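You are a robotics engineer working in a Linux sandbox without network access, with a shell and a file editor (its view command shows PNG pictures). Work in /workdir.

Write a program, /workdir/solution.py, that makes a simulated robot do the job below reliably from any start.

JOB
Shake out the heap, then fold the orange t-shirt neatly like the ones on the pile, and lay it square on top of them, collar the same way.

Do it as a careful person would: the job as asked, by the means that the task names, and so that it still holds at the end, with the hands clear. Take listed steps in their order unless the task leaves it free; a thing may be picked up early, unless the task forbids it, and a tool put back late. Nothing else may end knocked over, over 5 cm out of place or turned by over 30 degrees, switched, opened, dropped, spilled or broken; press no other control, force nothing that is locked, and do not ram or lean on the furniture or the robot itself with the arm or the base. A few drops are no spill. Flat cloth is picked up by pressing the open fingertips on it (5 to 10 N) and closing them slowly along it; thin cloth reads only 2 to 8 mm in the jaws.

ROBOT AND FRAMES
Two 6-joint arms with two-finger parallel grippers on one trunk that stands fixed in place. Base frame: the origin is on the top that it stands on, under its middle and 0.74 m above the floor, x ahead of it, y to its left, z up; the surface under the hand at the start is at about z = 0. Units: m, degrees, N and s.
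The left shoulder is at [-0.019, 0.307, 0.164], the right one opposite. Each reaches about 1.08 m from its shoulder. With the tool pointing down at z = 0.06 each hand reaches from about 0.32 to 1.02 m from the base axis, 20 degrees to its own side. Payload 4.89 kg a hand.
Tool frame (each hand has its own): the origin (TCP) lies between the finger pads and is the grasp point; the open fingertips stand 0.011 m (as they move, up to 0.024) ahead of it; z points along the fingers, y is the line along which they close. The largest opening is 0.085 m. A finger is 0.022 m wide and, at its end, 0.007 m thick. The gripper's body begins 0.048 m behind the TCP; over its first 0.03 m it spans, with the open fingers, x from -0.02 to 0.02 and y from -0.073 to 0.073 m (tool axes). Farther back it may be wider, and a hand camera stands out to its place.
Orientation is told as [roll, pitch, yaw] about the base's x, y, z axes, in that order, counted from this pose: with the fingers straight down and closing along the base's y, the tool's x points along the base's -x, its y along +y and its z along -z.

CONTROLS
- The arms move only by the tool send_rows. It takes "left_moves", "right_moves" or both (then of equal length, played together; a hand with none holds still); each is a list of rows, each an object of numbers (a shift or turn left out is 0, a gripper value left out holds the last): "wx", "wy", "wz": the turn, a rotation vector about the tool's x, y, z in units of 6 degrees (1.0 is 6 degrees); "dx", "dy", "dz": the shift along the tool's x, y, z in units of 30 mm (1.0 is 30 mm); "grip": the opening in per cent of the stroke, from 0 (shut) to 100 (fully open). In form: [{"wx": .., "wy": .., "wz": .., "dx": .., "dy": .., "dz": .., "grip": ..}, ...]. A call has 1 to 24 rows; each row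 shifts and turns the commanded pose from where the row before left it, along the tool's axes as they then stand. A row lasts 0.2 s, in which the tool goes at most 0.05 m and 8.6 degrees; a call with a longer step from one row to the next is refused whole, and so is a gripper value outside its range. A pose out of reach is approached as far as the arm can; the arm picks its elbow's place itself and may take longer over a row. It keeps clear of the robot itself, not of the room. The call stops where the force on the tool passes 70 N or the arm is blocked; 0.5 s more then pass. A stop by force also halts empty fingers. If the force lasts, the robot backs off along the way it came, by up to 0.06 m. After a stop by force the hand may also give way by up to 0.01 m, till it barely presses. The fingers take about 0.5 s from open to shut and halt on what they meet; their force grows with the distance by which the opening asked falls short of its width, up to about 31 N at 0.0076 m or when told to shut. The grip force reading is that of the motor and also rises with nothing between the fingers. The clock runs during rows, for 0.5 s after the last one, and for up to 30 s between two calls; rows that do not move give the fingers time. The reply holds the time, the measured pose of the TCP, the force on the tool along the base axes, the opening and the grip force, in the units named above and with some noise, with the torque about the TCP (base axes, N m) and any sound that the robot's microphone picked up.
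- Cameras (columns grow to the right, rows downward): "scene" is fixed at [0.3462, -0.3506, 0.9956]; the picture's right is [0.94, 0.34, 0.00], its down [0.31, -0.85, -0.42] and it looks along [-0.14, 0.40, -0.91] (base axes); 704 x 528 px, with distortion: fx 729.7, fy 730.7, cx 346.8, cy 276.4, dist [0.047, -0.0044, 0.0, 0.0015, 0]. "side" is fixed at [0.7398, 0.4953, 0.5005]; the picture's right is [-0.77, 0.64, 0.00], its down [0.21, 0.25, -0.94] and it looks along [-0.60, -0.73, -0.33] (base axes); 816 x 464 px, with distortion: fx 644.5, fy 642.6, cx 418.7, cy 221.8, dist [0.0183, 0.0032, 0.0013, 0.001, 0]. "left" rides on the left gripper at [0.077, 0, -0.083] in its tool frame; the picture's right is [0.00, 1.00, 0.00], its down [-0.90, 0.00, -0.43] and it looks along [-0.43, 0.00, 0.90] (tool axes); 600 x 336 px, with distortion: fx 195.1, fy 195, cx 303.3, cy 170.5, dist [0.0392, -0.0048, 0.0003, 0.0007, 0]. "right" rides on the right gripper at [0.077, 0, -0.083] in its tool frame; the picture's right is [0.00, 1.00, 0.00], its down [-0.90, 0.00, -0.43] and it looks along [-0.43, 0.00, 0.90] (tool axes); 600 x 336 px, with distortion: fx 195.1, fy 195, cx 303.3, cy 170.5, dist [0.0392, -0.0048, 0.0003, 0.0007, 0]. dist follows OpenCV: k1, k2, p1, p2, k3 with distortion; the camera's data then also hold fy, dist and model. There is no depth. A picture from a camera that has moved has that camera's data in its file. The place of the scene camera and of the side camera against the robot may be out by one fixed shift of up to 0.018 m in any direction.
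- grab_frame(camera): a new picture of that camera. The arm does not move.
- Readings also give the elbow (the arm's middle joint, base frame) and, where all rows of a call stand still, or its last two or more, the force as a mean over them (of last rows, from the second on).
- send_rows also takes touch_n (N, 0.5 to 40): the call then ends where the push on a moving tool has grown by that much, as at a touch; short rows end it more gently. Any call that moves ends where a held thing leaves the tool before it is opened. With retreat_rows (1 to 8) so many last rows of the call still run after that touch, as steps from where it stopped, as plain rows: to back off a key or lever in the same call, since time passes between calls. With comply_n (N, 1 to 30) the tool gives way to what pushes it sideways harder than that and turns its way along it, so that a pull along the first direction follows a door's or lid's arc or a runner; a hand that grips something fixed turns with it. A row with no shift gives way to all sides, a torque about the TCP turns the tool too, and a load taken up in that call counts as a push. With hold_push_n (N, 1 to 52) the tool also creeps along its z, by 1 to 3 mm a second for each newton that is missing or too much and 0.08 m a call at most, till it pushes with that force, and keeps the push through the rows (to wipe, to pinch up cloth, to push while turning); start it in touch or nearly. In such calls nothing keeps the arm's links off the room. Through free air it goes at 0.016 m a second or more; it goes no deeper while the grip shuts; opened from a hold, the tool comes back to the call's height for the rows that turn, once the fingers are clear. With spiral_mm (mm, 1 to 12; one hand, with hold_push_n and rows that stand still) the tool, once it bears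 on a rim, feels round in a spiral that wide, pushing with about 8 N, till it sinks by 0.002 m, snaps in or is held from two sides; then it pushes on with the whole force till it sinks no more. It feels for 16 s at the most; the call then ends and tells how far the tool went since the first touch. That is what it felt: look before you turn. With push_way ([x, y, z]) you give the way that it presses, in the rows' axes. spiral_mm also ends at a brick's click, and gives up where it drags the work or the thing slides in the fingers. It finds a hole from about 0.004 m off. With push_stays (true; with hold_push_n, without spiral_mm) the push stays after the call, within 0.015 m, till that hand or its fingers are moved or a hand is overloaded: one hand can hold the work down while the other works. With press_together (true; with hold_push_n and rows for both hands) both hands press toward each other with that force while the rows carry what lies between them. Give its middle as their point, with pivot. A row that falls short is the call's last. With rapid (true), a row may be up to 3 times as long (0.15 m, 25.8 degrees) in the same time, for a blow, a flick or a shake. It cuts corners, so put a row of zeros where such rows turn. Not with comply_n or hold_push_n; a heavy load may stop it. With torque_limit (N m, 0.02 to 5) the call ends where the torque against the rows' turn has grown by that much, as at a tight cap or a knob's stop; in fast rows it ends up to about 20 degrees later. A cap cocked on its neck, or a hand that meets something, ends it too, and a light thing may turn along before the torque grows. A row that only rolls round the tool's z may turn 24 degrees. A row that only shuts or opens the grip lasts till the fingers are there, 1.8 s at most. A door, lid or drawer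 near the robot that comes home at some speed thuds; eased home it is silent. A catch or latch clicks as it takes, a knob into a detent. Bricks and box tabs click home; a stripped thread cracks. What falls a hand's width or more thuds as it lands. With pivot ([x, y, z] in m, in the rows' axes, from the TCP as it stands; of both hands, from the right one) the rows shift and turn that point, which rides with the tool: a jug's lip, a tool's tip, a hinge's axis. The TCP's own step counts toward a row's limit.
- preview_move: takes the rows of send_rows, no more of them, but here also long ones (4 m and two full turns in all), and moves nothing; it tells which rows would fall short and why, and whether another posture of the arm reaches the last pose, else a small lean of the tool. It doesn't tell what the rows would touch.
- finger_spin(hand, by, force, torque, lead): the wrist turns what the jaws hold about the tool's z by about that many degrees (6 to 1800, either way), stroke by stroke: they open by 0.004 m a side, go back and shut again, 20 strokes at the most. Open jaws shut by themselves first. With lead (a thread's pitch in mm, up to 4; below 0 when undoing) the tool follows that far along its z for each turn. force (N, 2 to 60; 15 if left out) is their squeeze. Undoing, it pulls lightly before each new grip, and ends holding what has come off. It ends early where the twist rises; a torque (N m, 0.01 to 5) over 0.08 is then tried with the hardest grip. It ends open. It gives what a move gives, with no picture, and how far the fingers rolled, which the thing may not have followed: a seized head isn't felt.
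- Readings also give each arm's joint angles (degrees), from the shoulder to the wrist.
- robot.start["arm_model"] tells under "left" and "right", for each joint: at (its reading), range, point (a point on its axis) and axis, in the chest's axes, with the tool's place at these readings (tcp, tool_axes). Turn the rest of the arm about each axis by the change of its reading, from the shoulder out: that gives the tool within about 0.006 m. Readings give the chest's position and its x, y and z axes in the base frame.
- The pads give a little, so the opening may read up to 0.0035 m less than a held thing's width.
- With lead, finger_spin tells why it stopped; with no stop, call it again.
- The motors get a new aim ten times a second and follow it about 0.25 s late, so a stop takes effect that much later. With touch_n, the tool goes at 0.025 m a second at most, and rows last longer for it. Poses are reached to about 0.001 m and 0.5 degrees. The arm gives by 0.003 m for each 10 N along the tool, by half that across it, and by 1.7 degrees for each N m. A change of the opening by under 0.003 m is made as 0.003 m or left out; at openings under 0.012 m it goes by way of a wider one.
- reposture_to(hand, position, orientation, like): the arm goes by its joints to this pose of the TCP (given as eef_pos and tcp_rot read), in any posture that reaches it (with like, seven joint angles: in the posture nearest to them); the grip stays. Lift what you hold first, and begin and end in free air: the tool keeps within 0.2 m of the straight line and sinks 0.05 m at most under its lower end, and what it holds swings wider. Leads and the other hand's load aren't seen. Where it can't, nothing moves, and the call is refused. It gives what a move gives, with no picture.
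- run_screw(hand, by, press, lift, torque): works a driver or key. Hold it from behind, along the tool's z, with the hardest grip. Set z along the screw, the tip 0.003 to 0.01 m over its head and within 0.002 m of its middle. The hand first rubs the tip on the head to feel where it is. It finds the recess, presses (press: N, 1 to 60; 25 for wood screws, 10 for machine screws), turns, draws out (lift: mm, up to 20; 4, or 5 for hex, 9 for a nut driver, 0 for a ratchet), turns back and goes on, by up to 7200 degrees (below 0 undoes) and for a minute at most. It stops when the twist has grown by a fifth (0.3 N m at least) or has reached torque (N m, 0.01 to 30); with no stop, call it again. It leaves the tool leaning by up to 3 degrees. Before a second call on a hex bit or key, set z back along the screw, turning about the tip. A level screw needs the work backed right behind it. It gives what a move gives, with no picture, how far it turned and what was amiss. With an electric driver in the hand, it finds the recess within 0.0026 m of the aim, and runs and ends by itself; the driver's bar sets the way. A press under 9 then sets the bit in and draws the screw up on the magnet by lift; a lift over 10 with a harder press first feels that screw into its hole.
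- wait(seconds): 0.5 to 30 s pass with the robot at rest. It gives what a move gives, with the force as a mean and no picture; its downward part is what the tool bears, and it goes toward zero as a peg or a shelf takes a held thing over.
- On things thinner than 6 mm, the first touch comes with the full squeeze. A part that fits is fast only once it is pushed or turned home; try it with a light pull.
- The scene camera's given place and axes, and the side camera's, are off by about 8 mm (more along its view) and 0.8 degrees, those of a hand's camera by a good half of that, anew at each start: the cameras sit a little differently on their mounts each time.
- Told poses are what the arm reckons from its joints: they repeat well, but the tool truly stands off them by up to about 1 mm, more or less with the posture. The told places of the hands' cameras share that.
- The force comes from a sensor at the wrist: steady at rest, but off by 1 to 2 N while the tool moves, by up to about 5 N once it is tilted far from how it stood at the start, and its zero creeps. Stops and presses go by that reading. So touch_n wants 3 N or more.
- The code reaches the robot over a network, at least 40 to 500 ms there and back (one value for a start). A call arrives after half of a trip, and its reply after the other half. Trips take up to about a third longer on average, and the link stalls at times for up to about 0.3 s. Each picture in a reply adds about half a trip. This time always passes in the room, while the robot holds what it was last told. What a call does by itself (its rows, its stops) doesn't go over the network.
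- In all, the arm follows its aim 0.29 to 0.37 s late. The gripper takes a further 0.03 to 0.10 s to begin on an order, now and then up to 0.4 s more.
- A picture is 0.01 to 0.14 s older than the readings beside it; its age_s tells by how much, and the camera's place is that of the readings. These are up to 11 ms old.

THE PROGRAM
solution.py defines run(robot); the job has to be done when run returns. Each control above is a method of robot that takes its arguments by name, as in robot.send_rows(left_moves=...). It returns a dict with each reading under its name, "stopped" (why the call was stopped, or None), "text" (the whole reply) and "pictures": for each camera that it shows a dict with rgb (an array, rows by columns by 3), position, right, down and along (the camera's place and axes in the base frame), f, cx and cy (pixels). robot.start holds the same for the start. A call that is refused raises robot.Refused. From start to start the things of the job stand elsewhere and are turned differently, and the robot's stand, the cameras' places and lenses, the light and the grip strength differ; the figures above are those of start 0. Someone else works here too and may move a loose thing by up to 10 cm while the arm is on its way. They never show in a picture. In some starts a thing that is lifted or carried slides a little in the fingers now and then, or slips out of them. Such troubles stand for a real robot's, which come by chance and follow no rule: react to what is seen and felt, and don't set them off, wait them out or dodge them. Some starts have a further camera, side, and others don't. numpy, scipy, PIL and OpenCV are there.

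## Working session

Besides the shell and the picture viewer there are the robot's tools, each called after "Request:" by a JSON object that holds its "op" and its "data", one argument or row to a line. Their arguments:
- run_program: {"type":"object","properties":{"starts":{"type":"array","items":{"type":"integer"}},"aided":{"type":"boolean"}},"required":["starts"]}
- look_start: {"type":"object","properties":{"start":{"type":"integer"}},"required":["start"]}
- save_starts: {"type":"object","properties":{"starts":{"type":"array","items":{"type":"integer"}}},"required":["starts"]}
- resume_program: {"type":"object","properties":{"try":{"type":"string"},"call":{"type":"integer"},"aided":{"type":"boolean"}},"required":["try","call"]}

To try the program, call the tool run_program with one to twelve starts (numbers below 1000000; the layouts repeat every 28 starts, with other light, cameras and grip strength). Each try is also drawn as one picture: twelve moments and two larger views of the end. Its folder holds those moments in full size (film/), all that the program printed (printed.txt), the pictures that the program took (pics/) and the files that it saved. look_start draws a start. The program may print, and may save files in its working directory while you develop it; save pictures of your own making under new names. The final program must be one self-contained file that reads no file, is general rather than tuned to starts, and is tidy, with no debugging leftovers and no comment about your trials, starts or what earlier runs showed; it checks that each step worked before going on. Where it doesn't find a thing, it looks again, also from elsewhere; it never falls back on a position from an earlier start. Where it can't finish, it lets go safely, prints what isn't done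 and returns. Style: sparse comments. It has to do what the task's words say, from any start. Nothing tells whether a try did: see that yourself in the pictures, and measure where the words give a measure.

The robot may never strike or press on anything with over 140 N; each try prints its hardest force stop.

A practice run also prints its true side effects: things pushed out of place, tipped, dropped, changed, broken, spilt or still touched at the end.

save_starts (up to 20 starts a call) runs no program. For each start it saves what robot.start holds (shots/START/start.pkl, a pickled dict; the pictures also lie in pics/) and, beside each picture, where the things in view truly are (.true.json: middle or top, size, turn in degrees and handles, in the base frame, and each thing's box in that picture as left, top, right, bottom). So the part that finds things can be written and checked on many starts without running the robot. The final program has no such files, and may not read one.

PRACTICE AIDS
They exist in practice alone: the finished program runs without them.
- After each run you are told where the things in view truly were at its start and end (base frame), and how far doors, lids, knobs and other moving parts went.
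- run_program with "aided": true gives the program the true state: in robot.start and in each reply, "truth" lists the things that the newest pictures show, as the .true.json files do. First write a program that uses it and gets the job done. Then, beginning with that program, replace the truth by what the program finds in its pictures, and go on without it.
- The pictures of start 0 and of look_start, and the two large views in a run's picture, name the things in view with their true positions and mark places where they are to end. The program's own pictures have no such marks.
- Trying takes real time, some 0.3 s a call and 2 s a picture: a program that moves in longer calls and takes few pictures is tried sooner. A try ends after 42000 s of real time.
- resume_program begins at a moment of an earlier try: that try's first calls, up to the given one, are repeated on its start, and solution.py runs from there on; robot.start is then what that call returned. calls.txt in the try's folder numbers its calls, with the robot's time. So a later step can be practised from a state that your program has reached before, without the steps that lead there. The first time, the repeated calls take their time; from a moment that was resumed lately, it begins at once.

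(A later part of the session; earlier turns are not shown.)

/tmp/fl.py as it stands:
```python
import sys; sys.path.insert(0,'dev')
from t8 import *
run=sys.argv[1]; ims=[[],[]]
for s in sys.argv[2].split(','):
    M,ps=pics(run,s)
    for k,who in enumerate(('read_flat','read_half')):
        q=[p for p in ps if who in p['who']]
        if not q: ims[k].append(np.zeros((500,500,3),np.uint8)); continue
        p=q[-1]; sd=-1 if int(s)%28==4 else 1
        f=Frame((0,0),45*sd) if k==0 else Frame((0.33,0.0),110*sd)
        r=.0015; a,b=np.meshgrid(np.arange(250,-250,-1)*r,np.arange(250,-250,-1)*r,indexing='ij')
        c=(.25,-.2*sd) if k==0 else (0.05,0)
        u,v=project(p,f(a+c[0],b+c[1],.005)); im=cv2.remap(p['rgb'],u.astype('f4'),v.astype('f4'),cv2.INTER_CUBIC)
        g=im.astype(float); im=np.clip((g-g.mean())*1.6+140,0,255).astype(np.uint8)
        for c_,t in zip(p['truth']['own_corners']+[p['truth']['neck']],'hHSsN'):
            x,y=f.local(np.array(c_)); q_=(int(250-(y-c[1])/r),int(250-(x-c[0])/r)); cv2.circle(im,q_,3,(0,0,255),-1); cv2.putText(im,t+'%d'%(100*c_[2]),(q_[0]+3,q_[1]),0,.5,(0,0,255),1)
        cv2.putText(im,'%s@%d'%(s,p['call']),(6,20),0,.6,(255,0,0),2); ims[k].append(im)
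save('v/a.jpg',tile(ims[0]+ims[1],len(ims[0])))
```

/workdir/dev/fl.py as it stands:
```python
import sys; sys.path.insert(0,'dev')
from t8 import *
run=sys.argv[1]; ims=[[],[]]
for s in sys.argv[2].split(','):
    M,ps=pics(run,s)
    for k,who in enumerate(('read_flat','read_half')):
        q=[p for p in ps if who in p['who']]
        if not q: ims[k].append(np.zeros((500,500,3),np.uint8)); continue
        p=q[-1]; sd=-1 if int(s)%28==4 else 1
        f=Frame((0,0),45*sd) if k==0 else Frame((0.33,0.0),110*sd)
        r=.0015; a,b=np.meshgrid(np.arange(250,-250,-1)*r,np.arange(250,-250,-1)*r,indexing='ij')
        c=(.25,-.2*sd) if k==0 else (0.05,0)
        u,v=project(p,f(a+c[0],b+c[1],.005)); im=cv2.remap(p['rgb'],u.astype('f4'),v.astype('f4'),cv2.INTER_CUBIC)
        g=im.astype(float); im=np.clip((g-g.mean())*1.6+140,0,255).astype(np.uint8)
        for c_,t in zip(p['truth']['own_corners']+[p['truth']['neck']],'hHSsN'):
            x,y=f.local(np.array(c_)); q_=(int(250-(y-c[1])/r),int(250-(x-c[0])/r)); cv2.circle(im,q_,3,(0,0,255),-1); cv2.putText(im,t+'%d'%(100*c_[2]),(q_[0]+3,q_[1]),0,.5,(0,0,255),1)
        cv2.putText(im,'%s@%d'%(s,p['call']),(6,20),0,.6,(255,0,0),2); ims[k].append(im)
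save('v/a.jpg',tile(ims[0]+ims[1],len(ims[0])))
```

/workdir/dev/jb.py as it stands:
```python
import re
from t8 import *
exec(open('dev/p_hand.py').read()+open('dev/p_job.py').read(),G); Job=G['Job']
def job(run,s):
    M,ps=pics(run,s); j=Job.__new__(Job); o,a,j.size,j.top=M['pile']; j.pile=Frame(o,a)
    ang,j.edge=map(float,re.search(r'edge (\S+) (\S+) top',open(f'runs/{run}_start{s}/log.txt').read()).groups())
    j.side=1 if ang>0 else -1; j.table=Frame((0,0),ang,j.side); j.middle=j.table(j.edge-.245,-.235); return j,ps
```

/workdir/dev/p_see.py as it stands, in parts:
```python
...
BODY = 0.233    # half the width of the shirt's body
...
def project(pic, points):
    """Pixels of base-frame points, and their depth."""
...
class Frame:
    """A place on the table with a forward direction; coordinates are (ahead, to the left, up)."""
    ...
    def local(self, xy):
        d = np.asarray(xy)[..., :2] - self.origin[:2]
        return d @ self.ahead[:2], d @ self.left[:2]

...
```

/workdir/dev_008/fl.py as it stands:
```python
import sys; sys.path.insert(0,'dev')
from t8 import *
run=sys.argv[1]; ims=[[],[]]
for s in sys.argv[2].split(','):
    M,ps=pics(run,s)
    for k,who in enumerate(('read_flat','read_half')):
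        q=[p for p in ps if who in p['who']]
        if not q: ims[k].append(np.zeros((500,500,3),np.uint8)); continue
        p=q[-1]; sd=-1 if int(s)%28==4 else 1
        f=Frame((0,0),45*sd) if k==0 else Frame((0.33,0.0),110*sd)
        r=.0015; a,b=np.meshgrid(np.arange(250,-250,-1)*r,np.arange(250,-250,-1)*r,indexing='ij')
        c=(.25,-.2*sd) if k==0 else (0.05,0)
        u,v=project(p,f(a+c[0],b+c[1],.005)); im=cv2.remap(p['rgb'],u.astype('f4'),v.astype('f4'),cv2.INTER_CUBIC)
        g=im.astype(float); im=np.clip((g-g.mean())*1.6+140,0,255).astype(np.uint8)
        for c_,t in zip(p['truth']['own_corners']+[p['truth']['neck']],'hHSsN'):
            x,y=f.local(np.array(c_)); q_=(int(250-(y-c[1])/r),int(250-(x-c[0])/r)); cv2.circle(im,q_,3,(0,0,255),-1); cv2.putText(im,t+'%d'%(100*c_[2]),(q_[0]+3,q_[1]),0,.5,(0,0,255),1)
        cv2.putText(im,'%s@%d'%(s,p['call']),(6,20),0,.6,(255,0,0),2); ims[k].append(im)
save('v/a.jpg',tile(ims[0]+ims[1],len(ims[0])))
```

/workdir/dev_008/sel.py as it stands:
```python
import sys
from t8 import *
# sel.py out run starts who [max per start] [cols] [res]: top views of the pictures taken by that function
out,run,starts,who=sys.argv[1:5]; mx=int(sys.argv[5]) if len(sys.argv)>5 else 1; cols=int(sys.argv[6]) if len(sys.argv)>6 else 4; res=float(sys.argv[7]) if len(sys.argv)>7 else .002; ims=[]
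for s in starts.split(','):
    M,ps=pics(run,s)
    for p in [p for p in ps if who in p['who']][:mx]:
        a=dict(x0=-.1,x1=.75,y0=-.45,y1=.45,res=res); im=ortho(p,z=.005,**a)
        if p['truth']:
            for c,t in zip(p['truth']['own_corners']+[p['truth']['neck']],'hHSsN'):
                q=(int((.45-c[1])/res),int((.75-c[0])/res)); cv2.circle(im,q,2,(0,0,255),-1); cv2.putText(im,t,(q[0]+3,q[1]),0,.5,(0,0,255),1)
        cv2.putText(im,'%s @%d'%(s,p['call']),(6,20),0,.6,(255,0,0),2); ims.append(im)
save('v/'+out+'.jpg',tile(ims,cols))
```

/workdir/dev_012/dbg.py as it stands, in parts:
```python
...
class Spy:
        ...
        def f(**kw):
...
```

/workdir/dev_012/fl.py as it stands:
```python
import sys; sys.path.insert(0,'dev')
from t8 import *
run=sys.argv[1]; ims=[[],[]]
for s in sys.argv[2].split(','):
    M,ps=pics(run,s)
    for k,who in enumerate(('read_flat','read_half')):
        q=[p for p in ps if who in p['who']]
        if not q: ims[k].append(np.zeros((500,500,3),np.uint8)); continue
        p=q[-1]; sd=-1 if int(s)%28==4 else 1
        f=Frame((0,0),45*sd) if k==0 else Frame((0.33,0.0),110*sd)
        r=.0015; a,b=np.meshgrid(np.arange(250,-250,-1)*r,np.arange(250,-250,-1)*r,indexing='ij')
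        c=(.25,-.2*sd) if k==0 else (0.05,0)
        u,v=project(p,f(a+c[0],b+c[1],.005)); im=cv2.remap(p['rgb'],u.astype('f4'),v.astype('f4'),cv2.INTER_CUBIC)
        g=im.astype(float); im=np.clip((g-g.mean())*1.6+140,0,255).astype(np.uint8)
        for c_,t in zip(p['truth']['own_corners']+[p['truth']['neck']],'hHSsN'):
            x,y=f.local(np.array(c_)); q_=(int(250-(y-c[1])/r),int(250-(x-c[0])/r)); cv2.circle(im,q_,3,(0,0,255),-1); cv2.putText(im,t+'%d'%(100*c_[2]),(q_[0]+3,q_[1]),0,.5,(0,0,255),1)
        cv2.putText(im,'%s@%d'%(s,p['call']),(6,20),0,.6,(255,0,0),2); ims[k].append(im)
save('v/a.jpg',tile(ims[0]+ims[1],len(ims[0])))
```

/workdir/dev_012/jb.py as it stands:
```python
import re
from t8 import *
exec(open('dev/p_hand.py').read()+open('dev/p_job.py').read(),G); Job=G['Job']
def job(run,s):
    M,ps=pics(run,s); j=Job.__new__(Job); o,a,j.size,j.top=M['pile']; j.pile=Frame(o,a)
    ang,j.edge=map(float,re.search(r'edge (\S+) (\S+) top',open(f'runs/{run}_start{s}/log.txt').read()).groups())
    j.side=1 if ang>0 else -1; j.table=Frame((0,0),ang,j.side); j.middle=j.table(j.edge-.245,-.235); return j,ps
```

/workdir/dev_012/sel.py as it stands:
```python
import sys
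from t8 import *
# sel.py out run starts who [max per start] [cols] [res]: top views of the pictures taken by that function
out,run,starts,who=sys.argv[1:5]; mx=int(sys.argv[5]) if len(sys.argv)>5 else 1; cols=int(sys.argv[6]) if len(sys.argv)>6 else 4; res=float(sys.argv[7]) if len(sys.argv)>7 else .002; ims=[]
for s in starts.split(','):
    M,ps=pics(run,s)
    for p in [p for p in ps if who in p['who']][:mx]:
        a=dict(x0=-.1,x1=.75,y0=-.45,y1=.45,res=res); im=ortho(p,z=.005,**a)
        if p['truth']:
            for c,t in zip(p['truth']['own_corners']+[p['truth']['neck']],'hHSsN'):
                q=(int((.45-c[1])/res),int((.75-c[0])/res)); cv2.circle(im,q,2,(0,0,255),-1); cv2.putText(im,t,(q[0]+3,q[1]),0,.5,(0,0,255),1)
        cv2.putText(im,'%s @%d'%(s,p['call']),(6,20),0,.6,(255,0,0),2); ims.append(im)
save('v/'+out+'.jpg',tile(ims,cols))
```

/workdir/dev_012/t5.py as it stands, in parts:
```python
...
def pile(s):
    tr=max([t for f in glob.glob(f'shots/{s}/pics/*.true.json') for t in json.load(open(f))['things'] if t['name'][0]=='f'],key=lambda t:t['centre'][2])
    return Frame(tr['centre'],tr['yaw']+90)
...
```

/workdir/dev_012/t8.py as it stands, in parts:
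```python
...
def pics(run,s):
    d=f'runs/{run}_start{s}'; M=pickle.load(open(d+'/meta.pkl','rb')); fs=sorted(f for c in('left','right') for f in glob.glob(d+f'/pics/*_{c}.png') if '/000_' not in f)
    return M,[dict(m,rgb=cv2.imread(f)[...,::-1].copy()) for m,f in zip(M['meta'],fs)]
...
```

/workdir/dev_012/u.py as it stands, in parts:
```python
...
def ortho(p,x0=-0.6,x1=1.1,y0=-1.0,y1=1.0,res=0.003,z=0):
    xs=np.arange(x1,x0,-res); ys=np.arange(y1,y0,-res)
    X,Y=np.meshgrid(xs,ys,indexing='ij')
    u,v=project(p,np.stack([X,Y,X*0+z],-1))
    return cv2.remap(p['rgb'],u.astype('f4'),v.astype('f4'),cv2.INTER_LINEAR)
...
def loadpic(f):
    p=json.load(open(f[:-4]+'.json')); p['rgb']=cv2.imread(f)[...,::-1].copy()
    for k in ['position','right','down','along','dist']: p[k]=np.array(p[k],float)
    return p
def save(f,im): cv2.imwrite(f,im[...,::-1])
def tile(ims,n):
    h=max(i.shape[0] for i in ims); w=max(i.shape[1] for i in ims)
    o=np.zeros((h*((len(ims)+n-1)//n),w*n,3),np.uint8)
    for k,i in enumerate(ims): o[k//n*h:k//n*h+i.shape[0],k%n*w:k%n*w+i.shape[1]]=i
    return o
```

View /workdir/v/fin.jpg

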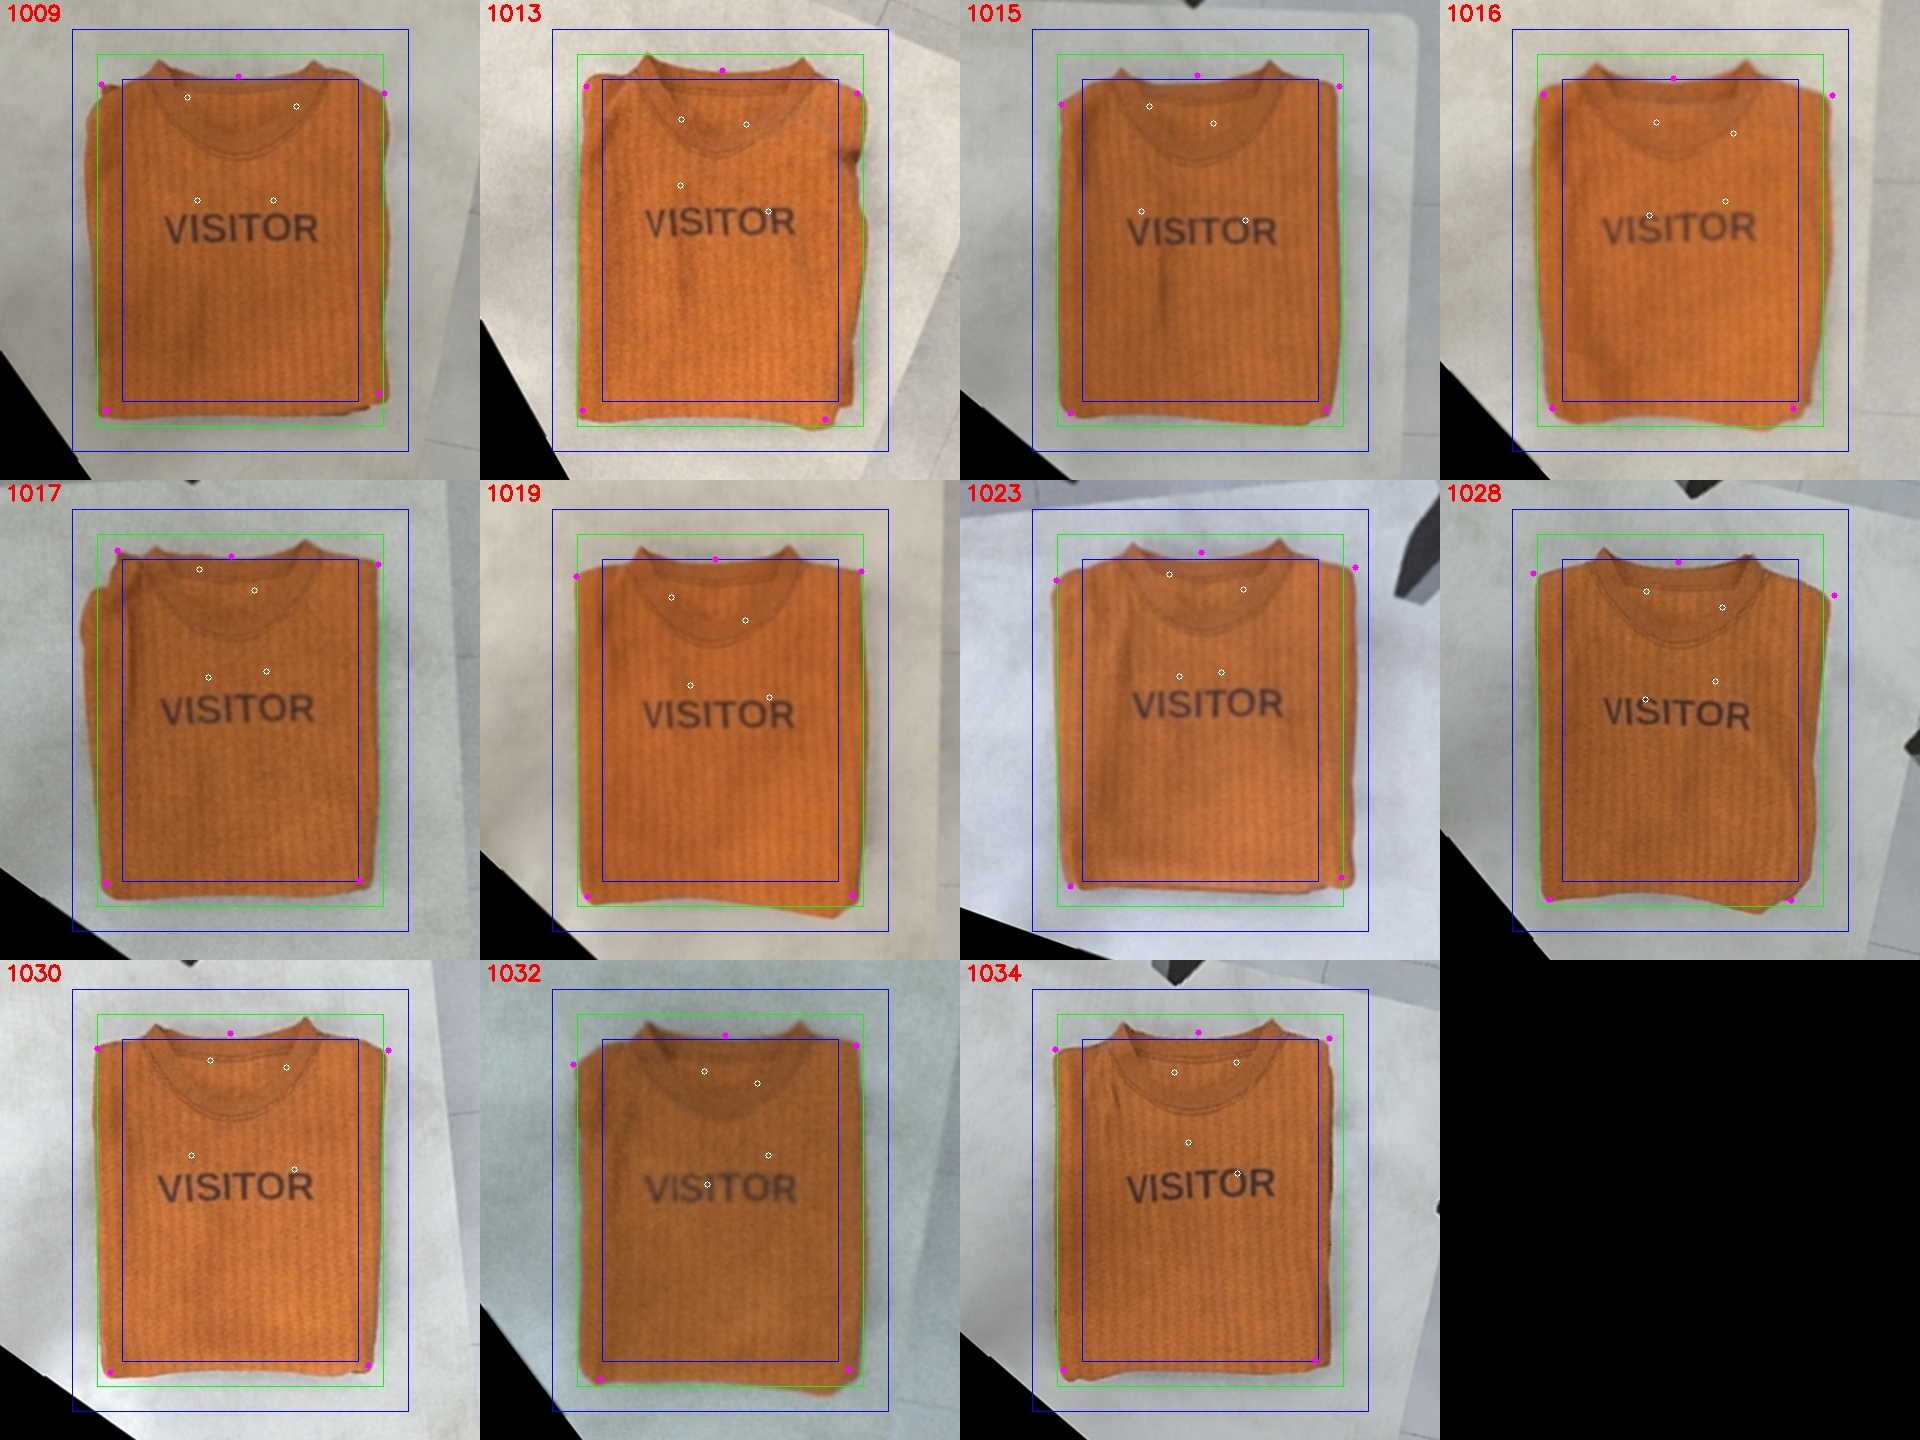

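```bash
cd /workdir; python3 - <<'E'
import sys; sys.path.insert(0,'dev')
from t8 import *
ims=[]
for s in '1009 1019 1023 1030'.split():
    M,ps=pics('013',s); L=int(s)%28
    T=[t for f in glob.glob(f'shots/{L}/pics/*.true.json') for t in json.load(open(f))['things'] if t['name'][0]=='f']
    t=max(T,key=lambda t:t['centre'][2]); b=min(T,key=lambda t:t['centre'][2]); print({k:v for k,v in t.items()},b)
    p=[p for p in ps if 'gauge' in p['who']][0]; f=Frame(t['centre'],t['yaw']+90); n=220; r=.001
    a,bb=np.meshgrid(np.arange(n,-n,-1)*r,np.arange(n,-n,-1)*r,indexing='ij'); u,v=project(p,f(a,bb,.033)); im=cv2.remap(p['rgb'],u.astype('f4'),v.astype('f4'),cv2.INTER_CUBIC)
    cv2.rectangle(im,(n-143,n-186),(n+143,n+186),(0,255,0),1); ims.append(im)
save('v/a.jpg',tile(ims,4))
E
```

```text
{'name': 'folded orange t-shirt', 'centre': [0.548, -0.406, 0.029], 'size': [0.286, 0.372, 0.02], 'yaw': -34.0, 'tilt': 0, 'foot_top_z': [0.02, 0.039], 'box': [59, 383, 477, 468]} {'name': 'folded orange t-shirt', 'centre': [0.541, -0.397, 0.009], 'size': [0.286, 0.372, 0.02], 'yaw': -37.0, 'tilt': 0, 'foot_top_z': [-0.004, 0.022]}
{'name': 'folded orange t-shirt', 'centre': [0.558, -0.395, 0.029], 'size': [0.286, 0.372, 0.02], 'yaw': -44.0, 'tilt': 0, 'foot_top_z': [0.02, 0.039], 'box': [178, 425, 415, 467]} {'name': 'folded orange t-shirt', 'centre': [0.559, -0.388, 0.009], 'size': [0.286, 0.372, 0.02], 'yaw': -47.0, 'tilt': 0, 'foot_top_z': [-0.004, 0.022]}
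{'name': 'folded orange t-shirt', 'centre': [0.573, -0.236, 0.029], 'size': [0.286, 0.372, 0.02], 'yaw': -52.0, 'tilt': 0, 'foot_top_z': [0.02, 0.039], 'box': [88, 333, 360, 467]} {'name': 'folded orange t-shirt', 'centre': [0.576, -0.233, 0.009], 'size': [0.286, 0.372, 0.02], 'yaw': -55.0, 'tilt': 0, 'foot_top_z': [-0.004, 0.022], 'box': [341, 345, 369, 466]}
{'name': 'folded orange t-shirt', 'centre': [0.575, -0.382, 0.029], 'size': [0.286, 0.372, 0.02], 'yaw': -51.0, 'tilt': 0, 'foot_top_z': [0.02, 0.039], 'box': [343, 432, 591, 467]} {'name': 'folded orange t-shirt', 'centre': [0.579, -0.379, 0.009], 'size': [0.286, 0.372, 0.02], 'yaw': -54.0, 'tilt': 0, 'foot_top_z': [-0.004, 0.022]}
```

View /workdir/v/a.jpg

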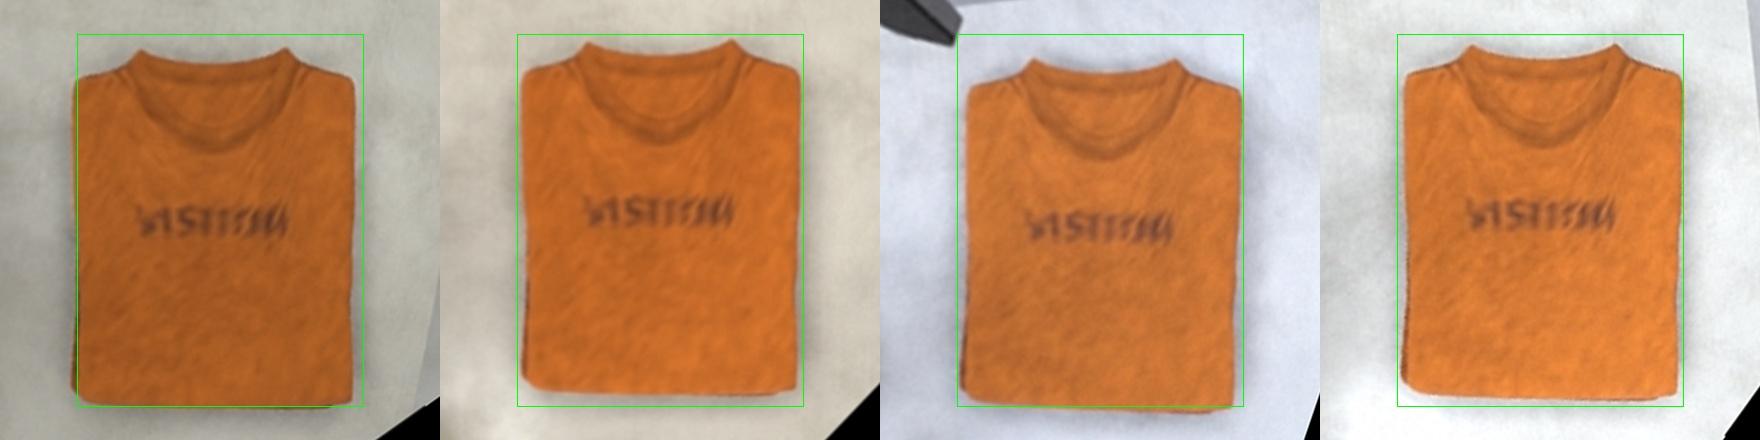

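```bash
cd /workdir; grep -A32 "== halve" runs/013_start1012/log.txt | cut -c1-150 | grep -v "X \[" | head -32; python3 dev/fl.py 013 1012; cp v/a.jpg v/c.jpg;  python3 dev/sel.py b 013 1012,1013,1023,1034 pinch_corner 3 4 .002; python3 dev/sel.py a 012 1009,1010,1011,1012,1019,1030,1032 pinch_corner 1 4 .002; python3 -c "
import cv2,numpy as np
a,b=[cv2.imread('v/%s.jpg'%k) for k in 'ab']
cv2.imwrite('v/a.jpg',np.vstack([b,a]))"
```

```text
== halve
 48 send14 rapid t=136.4 r=2643  |l 0.339 -0.065 0.399 F-0.4,-1.1,0.2 o85.3 |r 0.422 -0.499 0.380 F0.6,0.1,-0.3 o50.5 open [0.57]
 49 grab_frame left
      T [[0.35, -0.352, -0.208], [0.644, -0.072, -0.217], [0.419, 0.202, 0.001], [0.088, -0.093, 0.001]] [0.256, 0.058, 0.002] open 0.57 top 0.039
flat 0.21 [0.151 0.015] -1.7
 50 send7 rapid t=141.0 r=2658  |l 0.530 0.045 0.024 F-0.5,-0.9,1.4 o55.1 |r 0.249 -0.225 0.023 F0.7,-0.4,1.1 o55.6 open [0.57]
 51 send7 hold_ t=145.1 r=2754  |l 0.531 0.045 0.027 F0.7,-1.3,6.7 o3.5 |r 0.251 -0.225 0.027 F1.6,0.3,4.2 o3.5 open [0.56]
 52 send8 rapid t=148.4 r=2842  |l 0.505 0.072 0.445 F1.6,-0.1,0.2 o3.5 |r 0.227 -0.205 0.447 F0.9,-0.4,-0.9 o3.5 open [0.11]
 53 send10 rapid t=151.7 r=2918  |l 0.414 0.282 0.408 F0.2,-0.3,-0.4 o3.5 |r 0.137 0.003 0.410 F1.3,-0.9,-0.2 o3.5 open [0.12]
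 54 send13 t=155.5 r=3019  |l 0.657 0.038 0.030 F-0.7,0.3,4.3 o3.5 |r 0.388 -0.237 0.031 F0.2,0.3,1.1 o3.5 open [0.48]
 55 send3 t=157.5 r=3079  |l 0.657 0.037 0.029 F0.3,-0.6,0.6 o40.5 |r 0.388 -0.236 0.031 F0.5,-0.1,-0.5 o39.7 open [0.47]
== track_pile
 56 send15 rapid t=161.7 r=3113  |l 0.497 0.500 0.400 F-0.7,-1.0,0.2 o85.3 |r 0.419 -0.500 0.381 F0.7,-0.2,0.0 o39.7 open [0.48]
 57 grab_frame left
      T [[0.193, -0.098, 0.002], [0.457, 0.179, 0.001], [0.567, 0.191, 0.001], [0.199, -0.134, 0.001]] [0.292, 0.116, 0.005] open 0.48 top 0.034
== stack
 58 send6 rapid t=166.9 r=3118  |l 0.420 -0.052 0.401 F-0.3,-0.9,0.2 o85.3 |r 0.418 -0.501 0.381 F1.2,-0.3,0.0 o39.7 open [0.48]
 59 grab_frame left
      T [[0.193, -0.098, 0.002], [0.457, 0.179, 0.001], [0.567, 0.191, 0.001], [0.199, -0.134, 0.001]] [0.292, 0.116, 0.005] open 0.48 top 0.034
half 0.2 [ 0.184 -0.004] 1.5 None
!! stack@59: the half fold did not come out flat and square ['stack:1200', 'read_half:1193']
 60 grab_frame scene
      T [[0.193, -0.098, 0.002], [0.457, 0.179, 0.001], [0.567, 0.191, 0.001], [0.199, -0.134, 0.001]] [0.292, 0.116, 0.005] open 0.48 top 0.034
Starting over: the half fold did not come out flat and square
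 61 wait0 secon t=170.7 r=3123  |l 0.420 -0.052 0.401 F-0.4,-0.9,0.0 o85.3 |r 0.418 -0.501 0.381 F1.1,-0.2,0.2 o39.7 open [0.48]
== get_hold
 62 send14 rapid t=175.7 r=3127  |l 0.420 0.498 0.378 F0.4,-0.3,0.3 o85.3 |r 0.345 0.063 0.400 F1.0,-0.2,-0.5 o85.3 open [0.48]
 63 grab_frame right
      T [[0.193, -0.098, 0.002], [0.457, 0.179, 0.001], [0.567, 0.191, 0.001], [0.199, -0.134, 0.001]] [0.292, 0.116, 0.005] open 0.48 top 0.034
 64 send7 rapid t=179.2 r=3138  |l 0.420 0.499 0.378 F0.6,-0.8,0.6 o85.3 |r 0.190 -0.163 0.022 F0.6,-0.4,2.5 o70.5 open [0.48]
 65 send7 hold_ t=183.5 r=3252  |l 0.420 0.498 0.378 F0.4,-0.8,0.0 o85.3 |r 0.191 -0.162 0.028 F1.2,0.3,9.4 o4.9 open [0.47]
== take_tip
```

View /workdir/v/c.jpg

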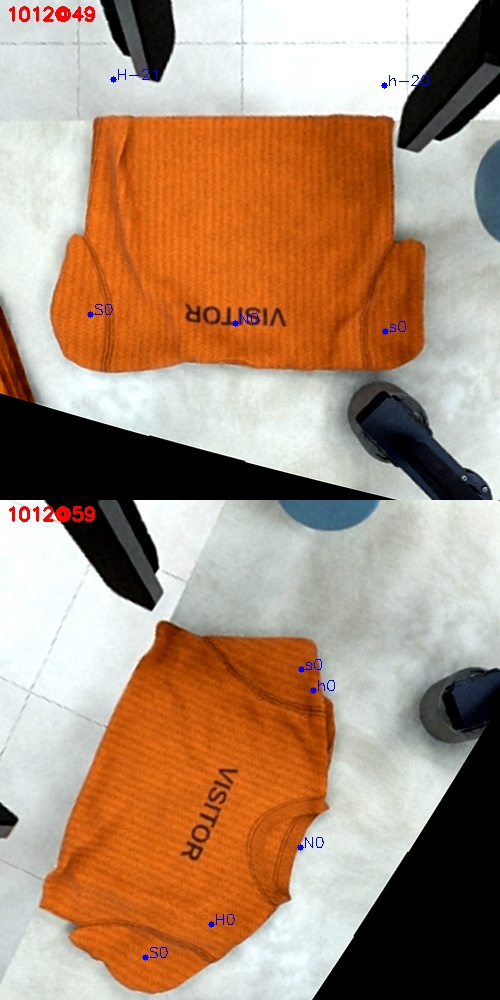

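View /workdir/v/a.jpg

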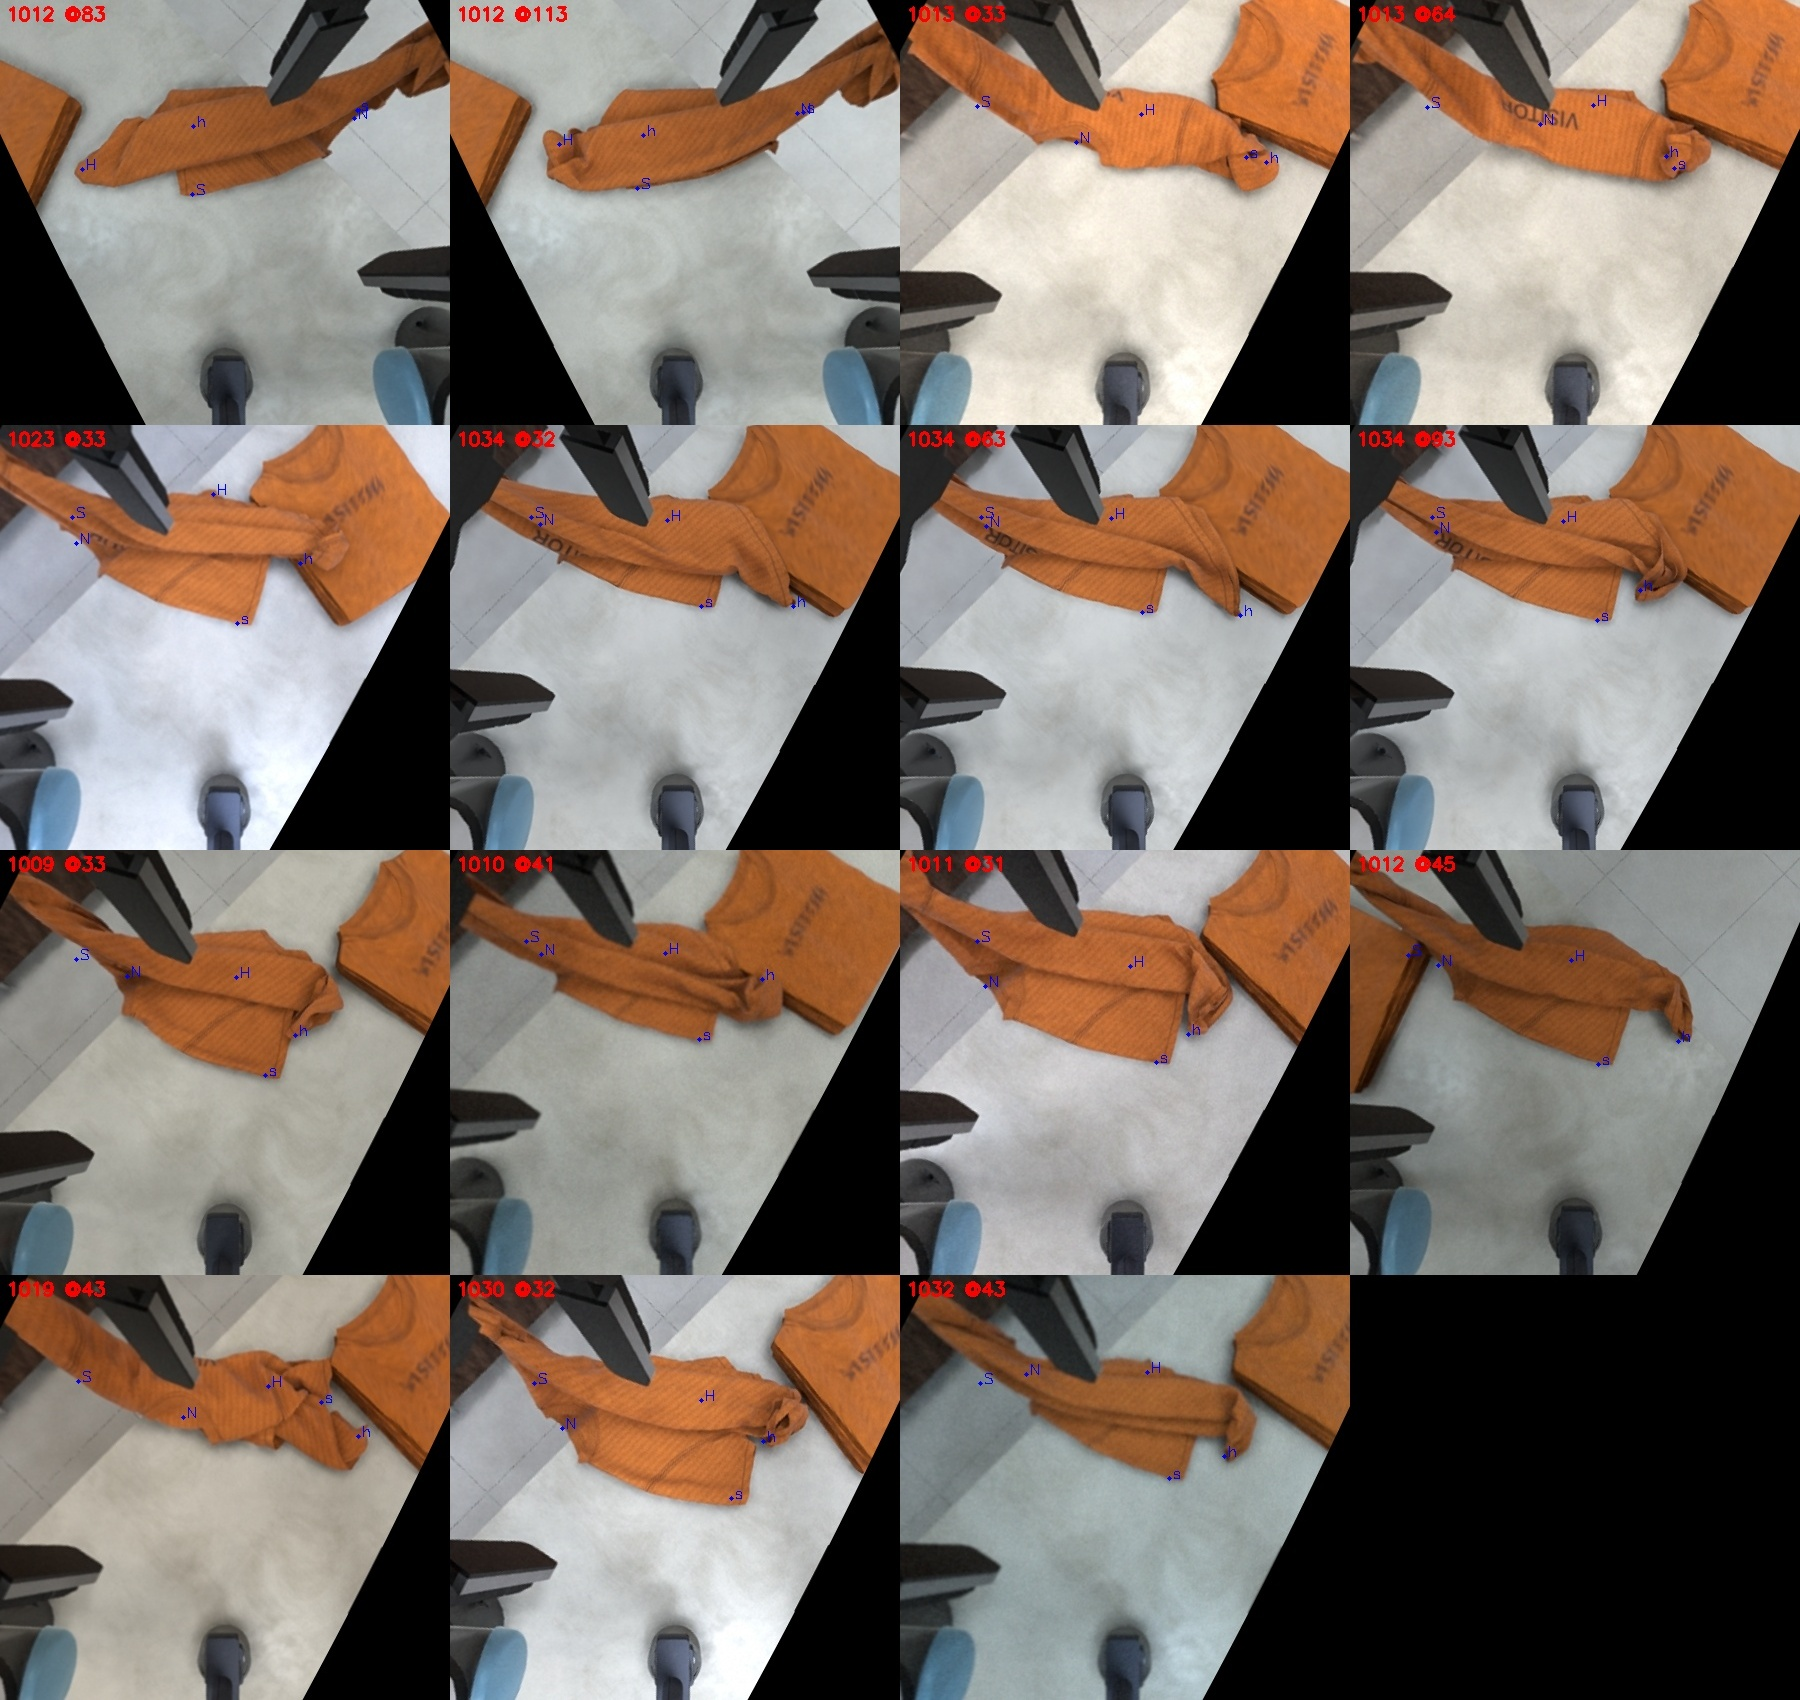

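```bash
cd /workdir; cat > dev/t12.py <<'E'
from jb import *
for s in sys.argv[2].split(','):
    j,ps=job(sys.argv[1],s); j.held=1 if j.pile.left@j.pile.origin<0 else -1; base=np.array([.06,-.42*j.side,0])
    body=np.mgrid[0:0.33:7j,-BODY:BODY:9j].reshape(2,-1)
    def terms(frame):
        a,b=frame.local((0.025,0)); ends=np.abs(j.pile.local(frame(*body)))-j.size[:,None]/2
        return (np.hypot(max(a-0.37,0),max(abs(b)-BODY,0))-0.06,np.linalg.norm(np.maximum(ends,0),axis=0).min()-0.02,min(j.edge-j.table.local(frame(0.02,side*0.17))[0] for side in(1,-1)),
          (j.edge+0.07-max(j.table.local(frame(0.3,side*BODY))[0] for side in(1,-1)))/2,min(np.linalg.norm((frame(0,side*0.19)-base)[:2]) for side in(1,-1))-0.265)
    ang=j.table.angle+(j.side*65 if j.held==j.side else 180)
    f=max((Frame((x,y),ang) for x in np.arange(.25,.55,.01) for y in np.arange(-.3,.3,.01)),key=lambda f:min(terms(f))); print(s,j.held,j.side,f.origin,ang,np.round(terms(f),3),'edge',j.edge,j.table.angle)
E
python3 dev/t12.py 013 1012,1009,1034; grep "^edge" runs/013_start1012/log.txt
```

```text
1012 1 -1 [ 0.53 -0.11  0.  ] 135.0 [0.02  0.022 0.023 0.187 0.457] edge 0.456 -45.0
1009 1 1 [ 0.38 -0.12  0.  ] 110.0 [-0.     0.094  0.104 -0.001  0.009] edge 0.45 45.0
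1034 1 1 [ 0.37 -0.07  0.  ] 110.0 [0.007 0.014 0.117 0.006 0.049] edge 0.492 45.0
edge -45.0 0.456 top 0.028792197175557754 bias [0.00923012 0.00256343 0.00240832] pile [0.44570299 0.49004755 0.        ] 156.19071927852787 [0.34879949 0.27235208] mark (np.float64(0.009037708240002997), np.float64(-0.0007245420699078821))
```

```bash
cd /workdir; for d in runs/013_start* runs/012_start10{08,10,11,21,24}; do echo -n "$(basename $d): "; grep -o "open \[[0-9.]*\]" $d/log.txt | tr -d 'open []' | sort -n | tail -2 | tr '\n' ' '; echo; done; python3 - <<'E'
import sys; sys.path.insert(0,'dev')
from u import *
import re
ims=[]
for d in sorted(glob.glob('runs/013_start*')):
    f=sorted(glob.glob(d+'/pics/*_scene.png'))[1]; p=loadpic(f); im=ortho(p,x0=-.1,x1=.85,y0=-.5,y1=.7,res=.0027,z=0.02); cv2.putText(im,d[-4:],(4,16),0,.6,(255,255,0),2); ims.append(im)
save('v/a.jpg',tile(ims,4))
E
```

```text
013_start1009: 0.67 0.73 
013_start1012: 0.67 0.71 
013_start1013: 0.67 0.7 
013_start1015: 0.68 0.74 
013_start1016: 0.66 0.73 
013_start1017: 0.63 0.7 
013_start1019: 0.64 0.7 
013_start1023: 0.65 0.66 
013_start1028: 0.65 0.67 
013_start1030: 0.68 0.7 
013_start1032: 0.67 0.69 
013_start1034: 0.67 0.73 
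012_start1008: 0.65 0.67 
012_start1010: 0.65 0.71 
012_start1011: 0.64 0.7 
012_start1021: 0.64 0.68 
012_start1024: 0.66 0.74 
```

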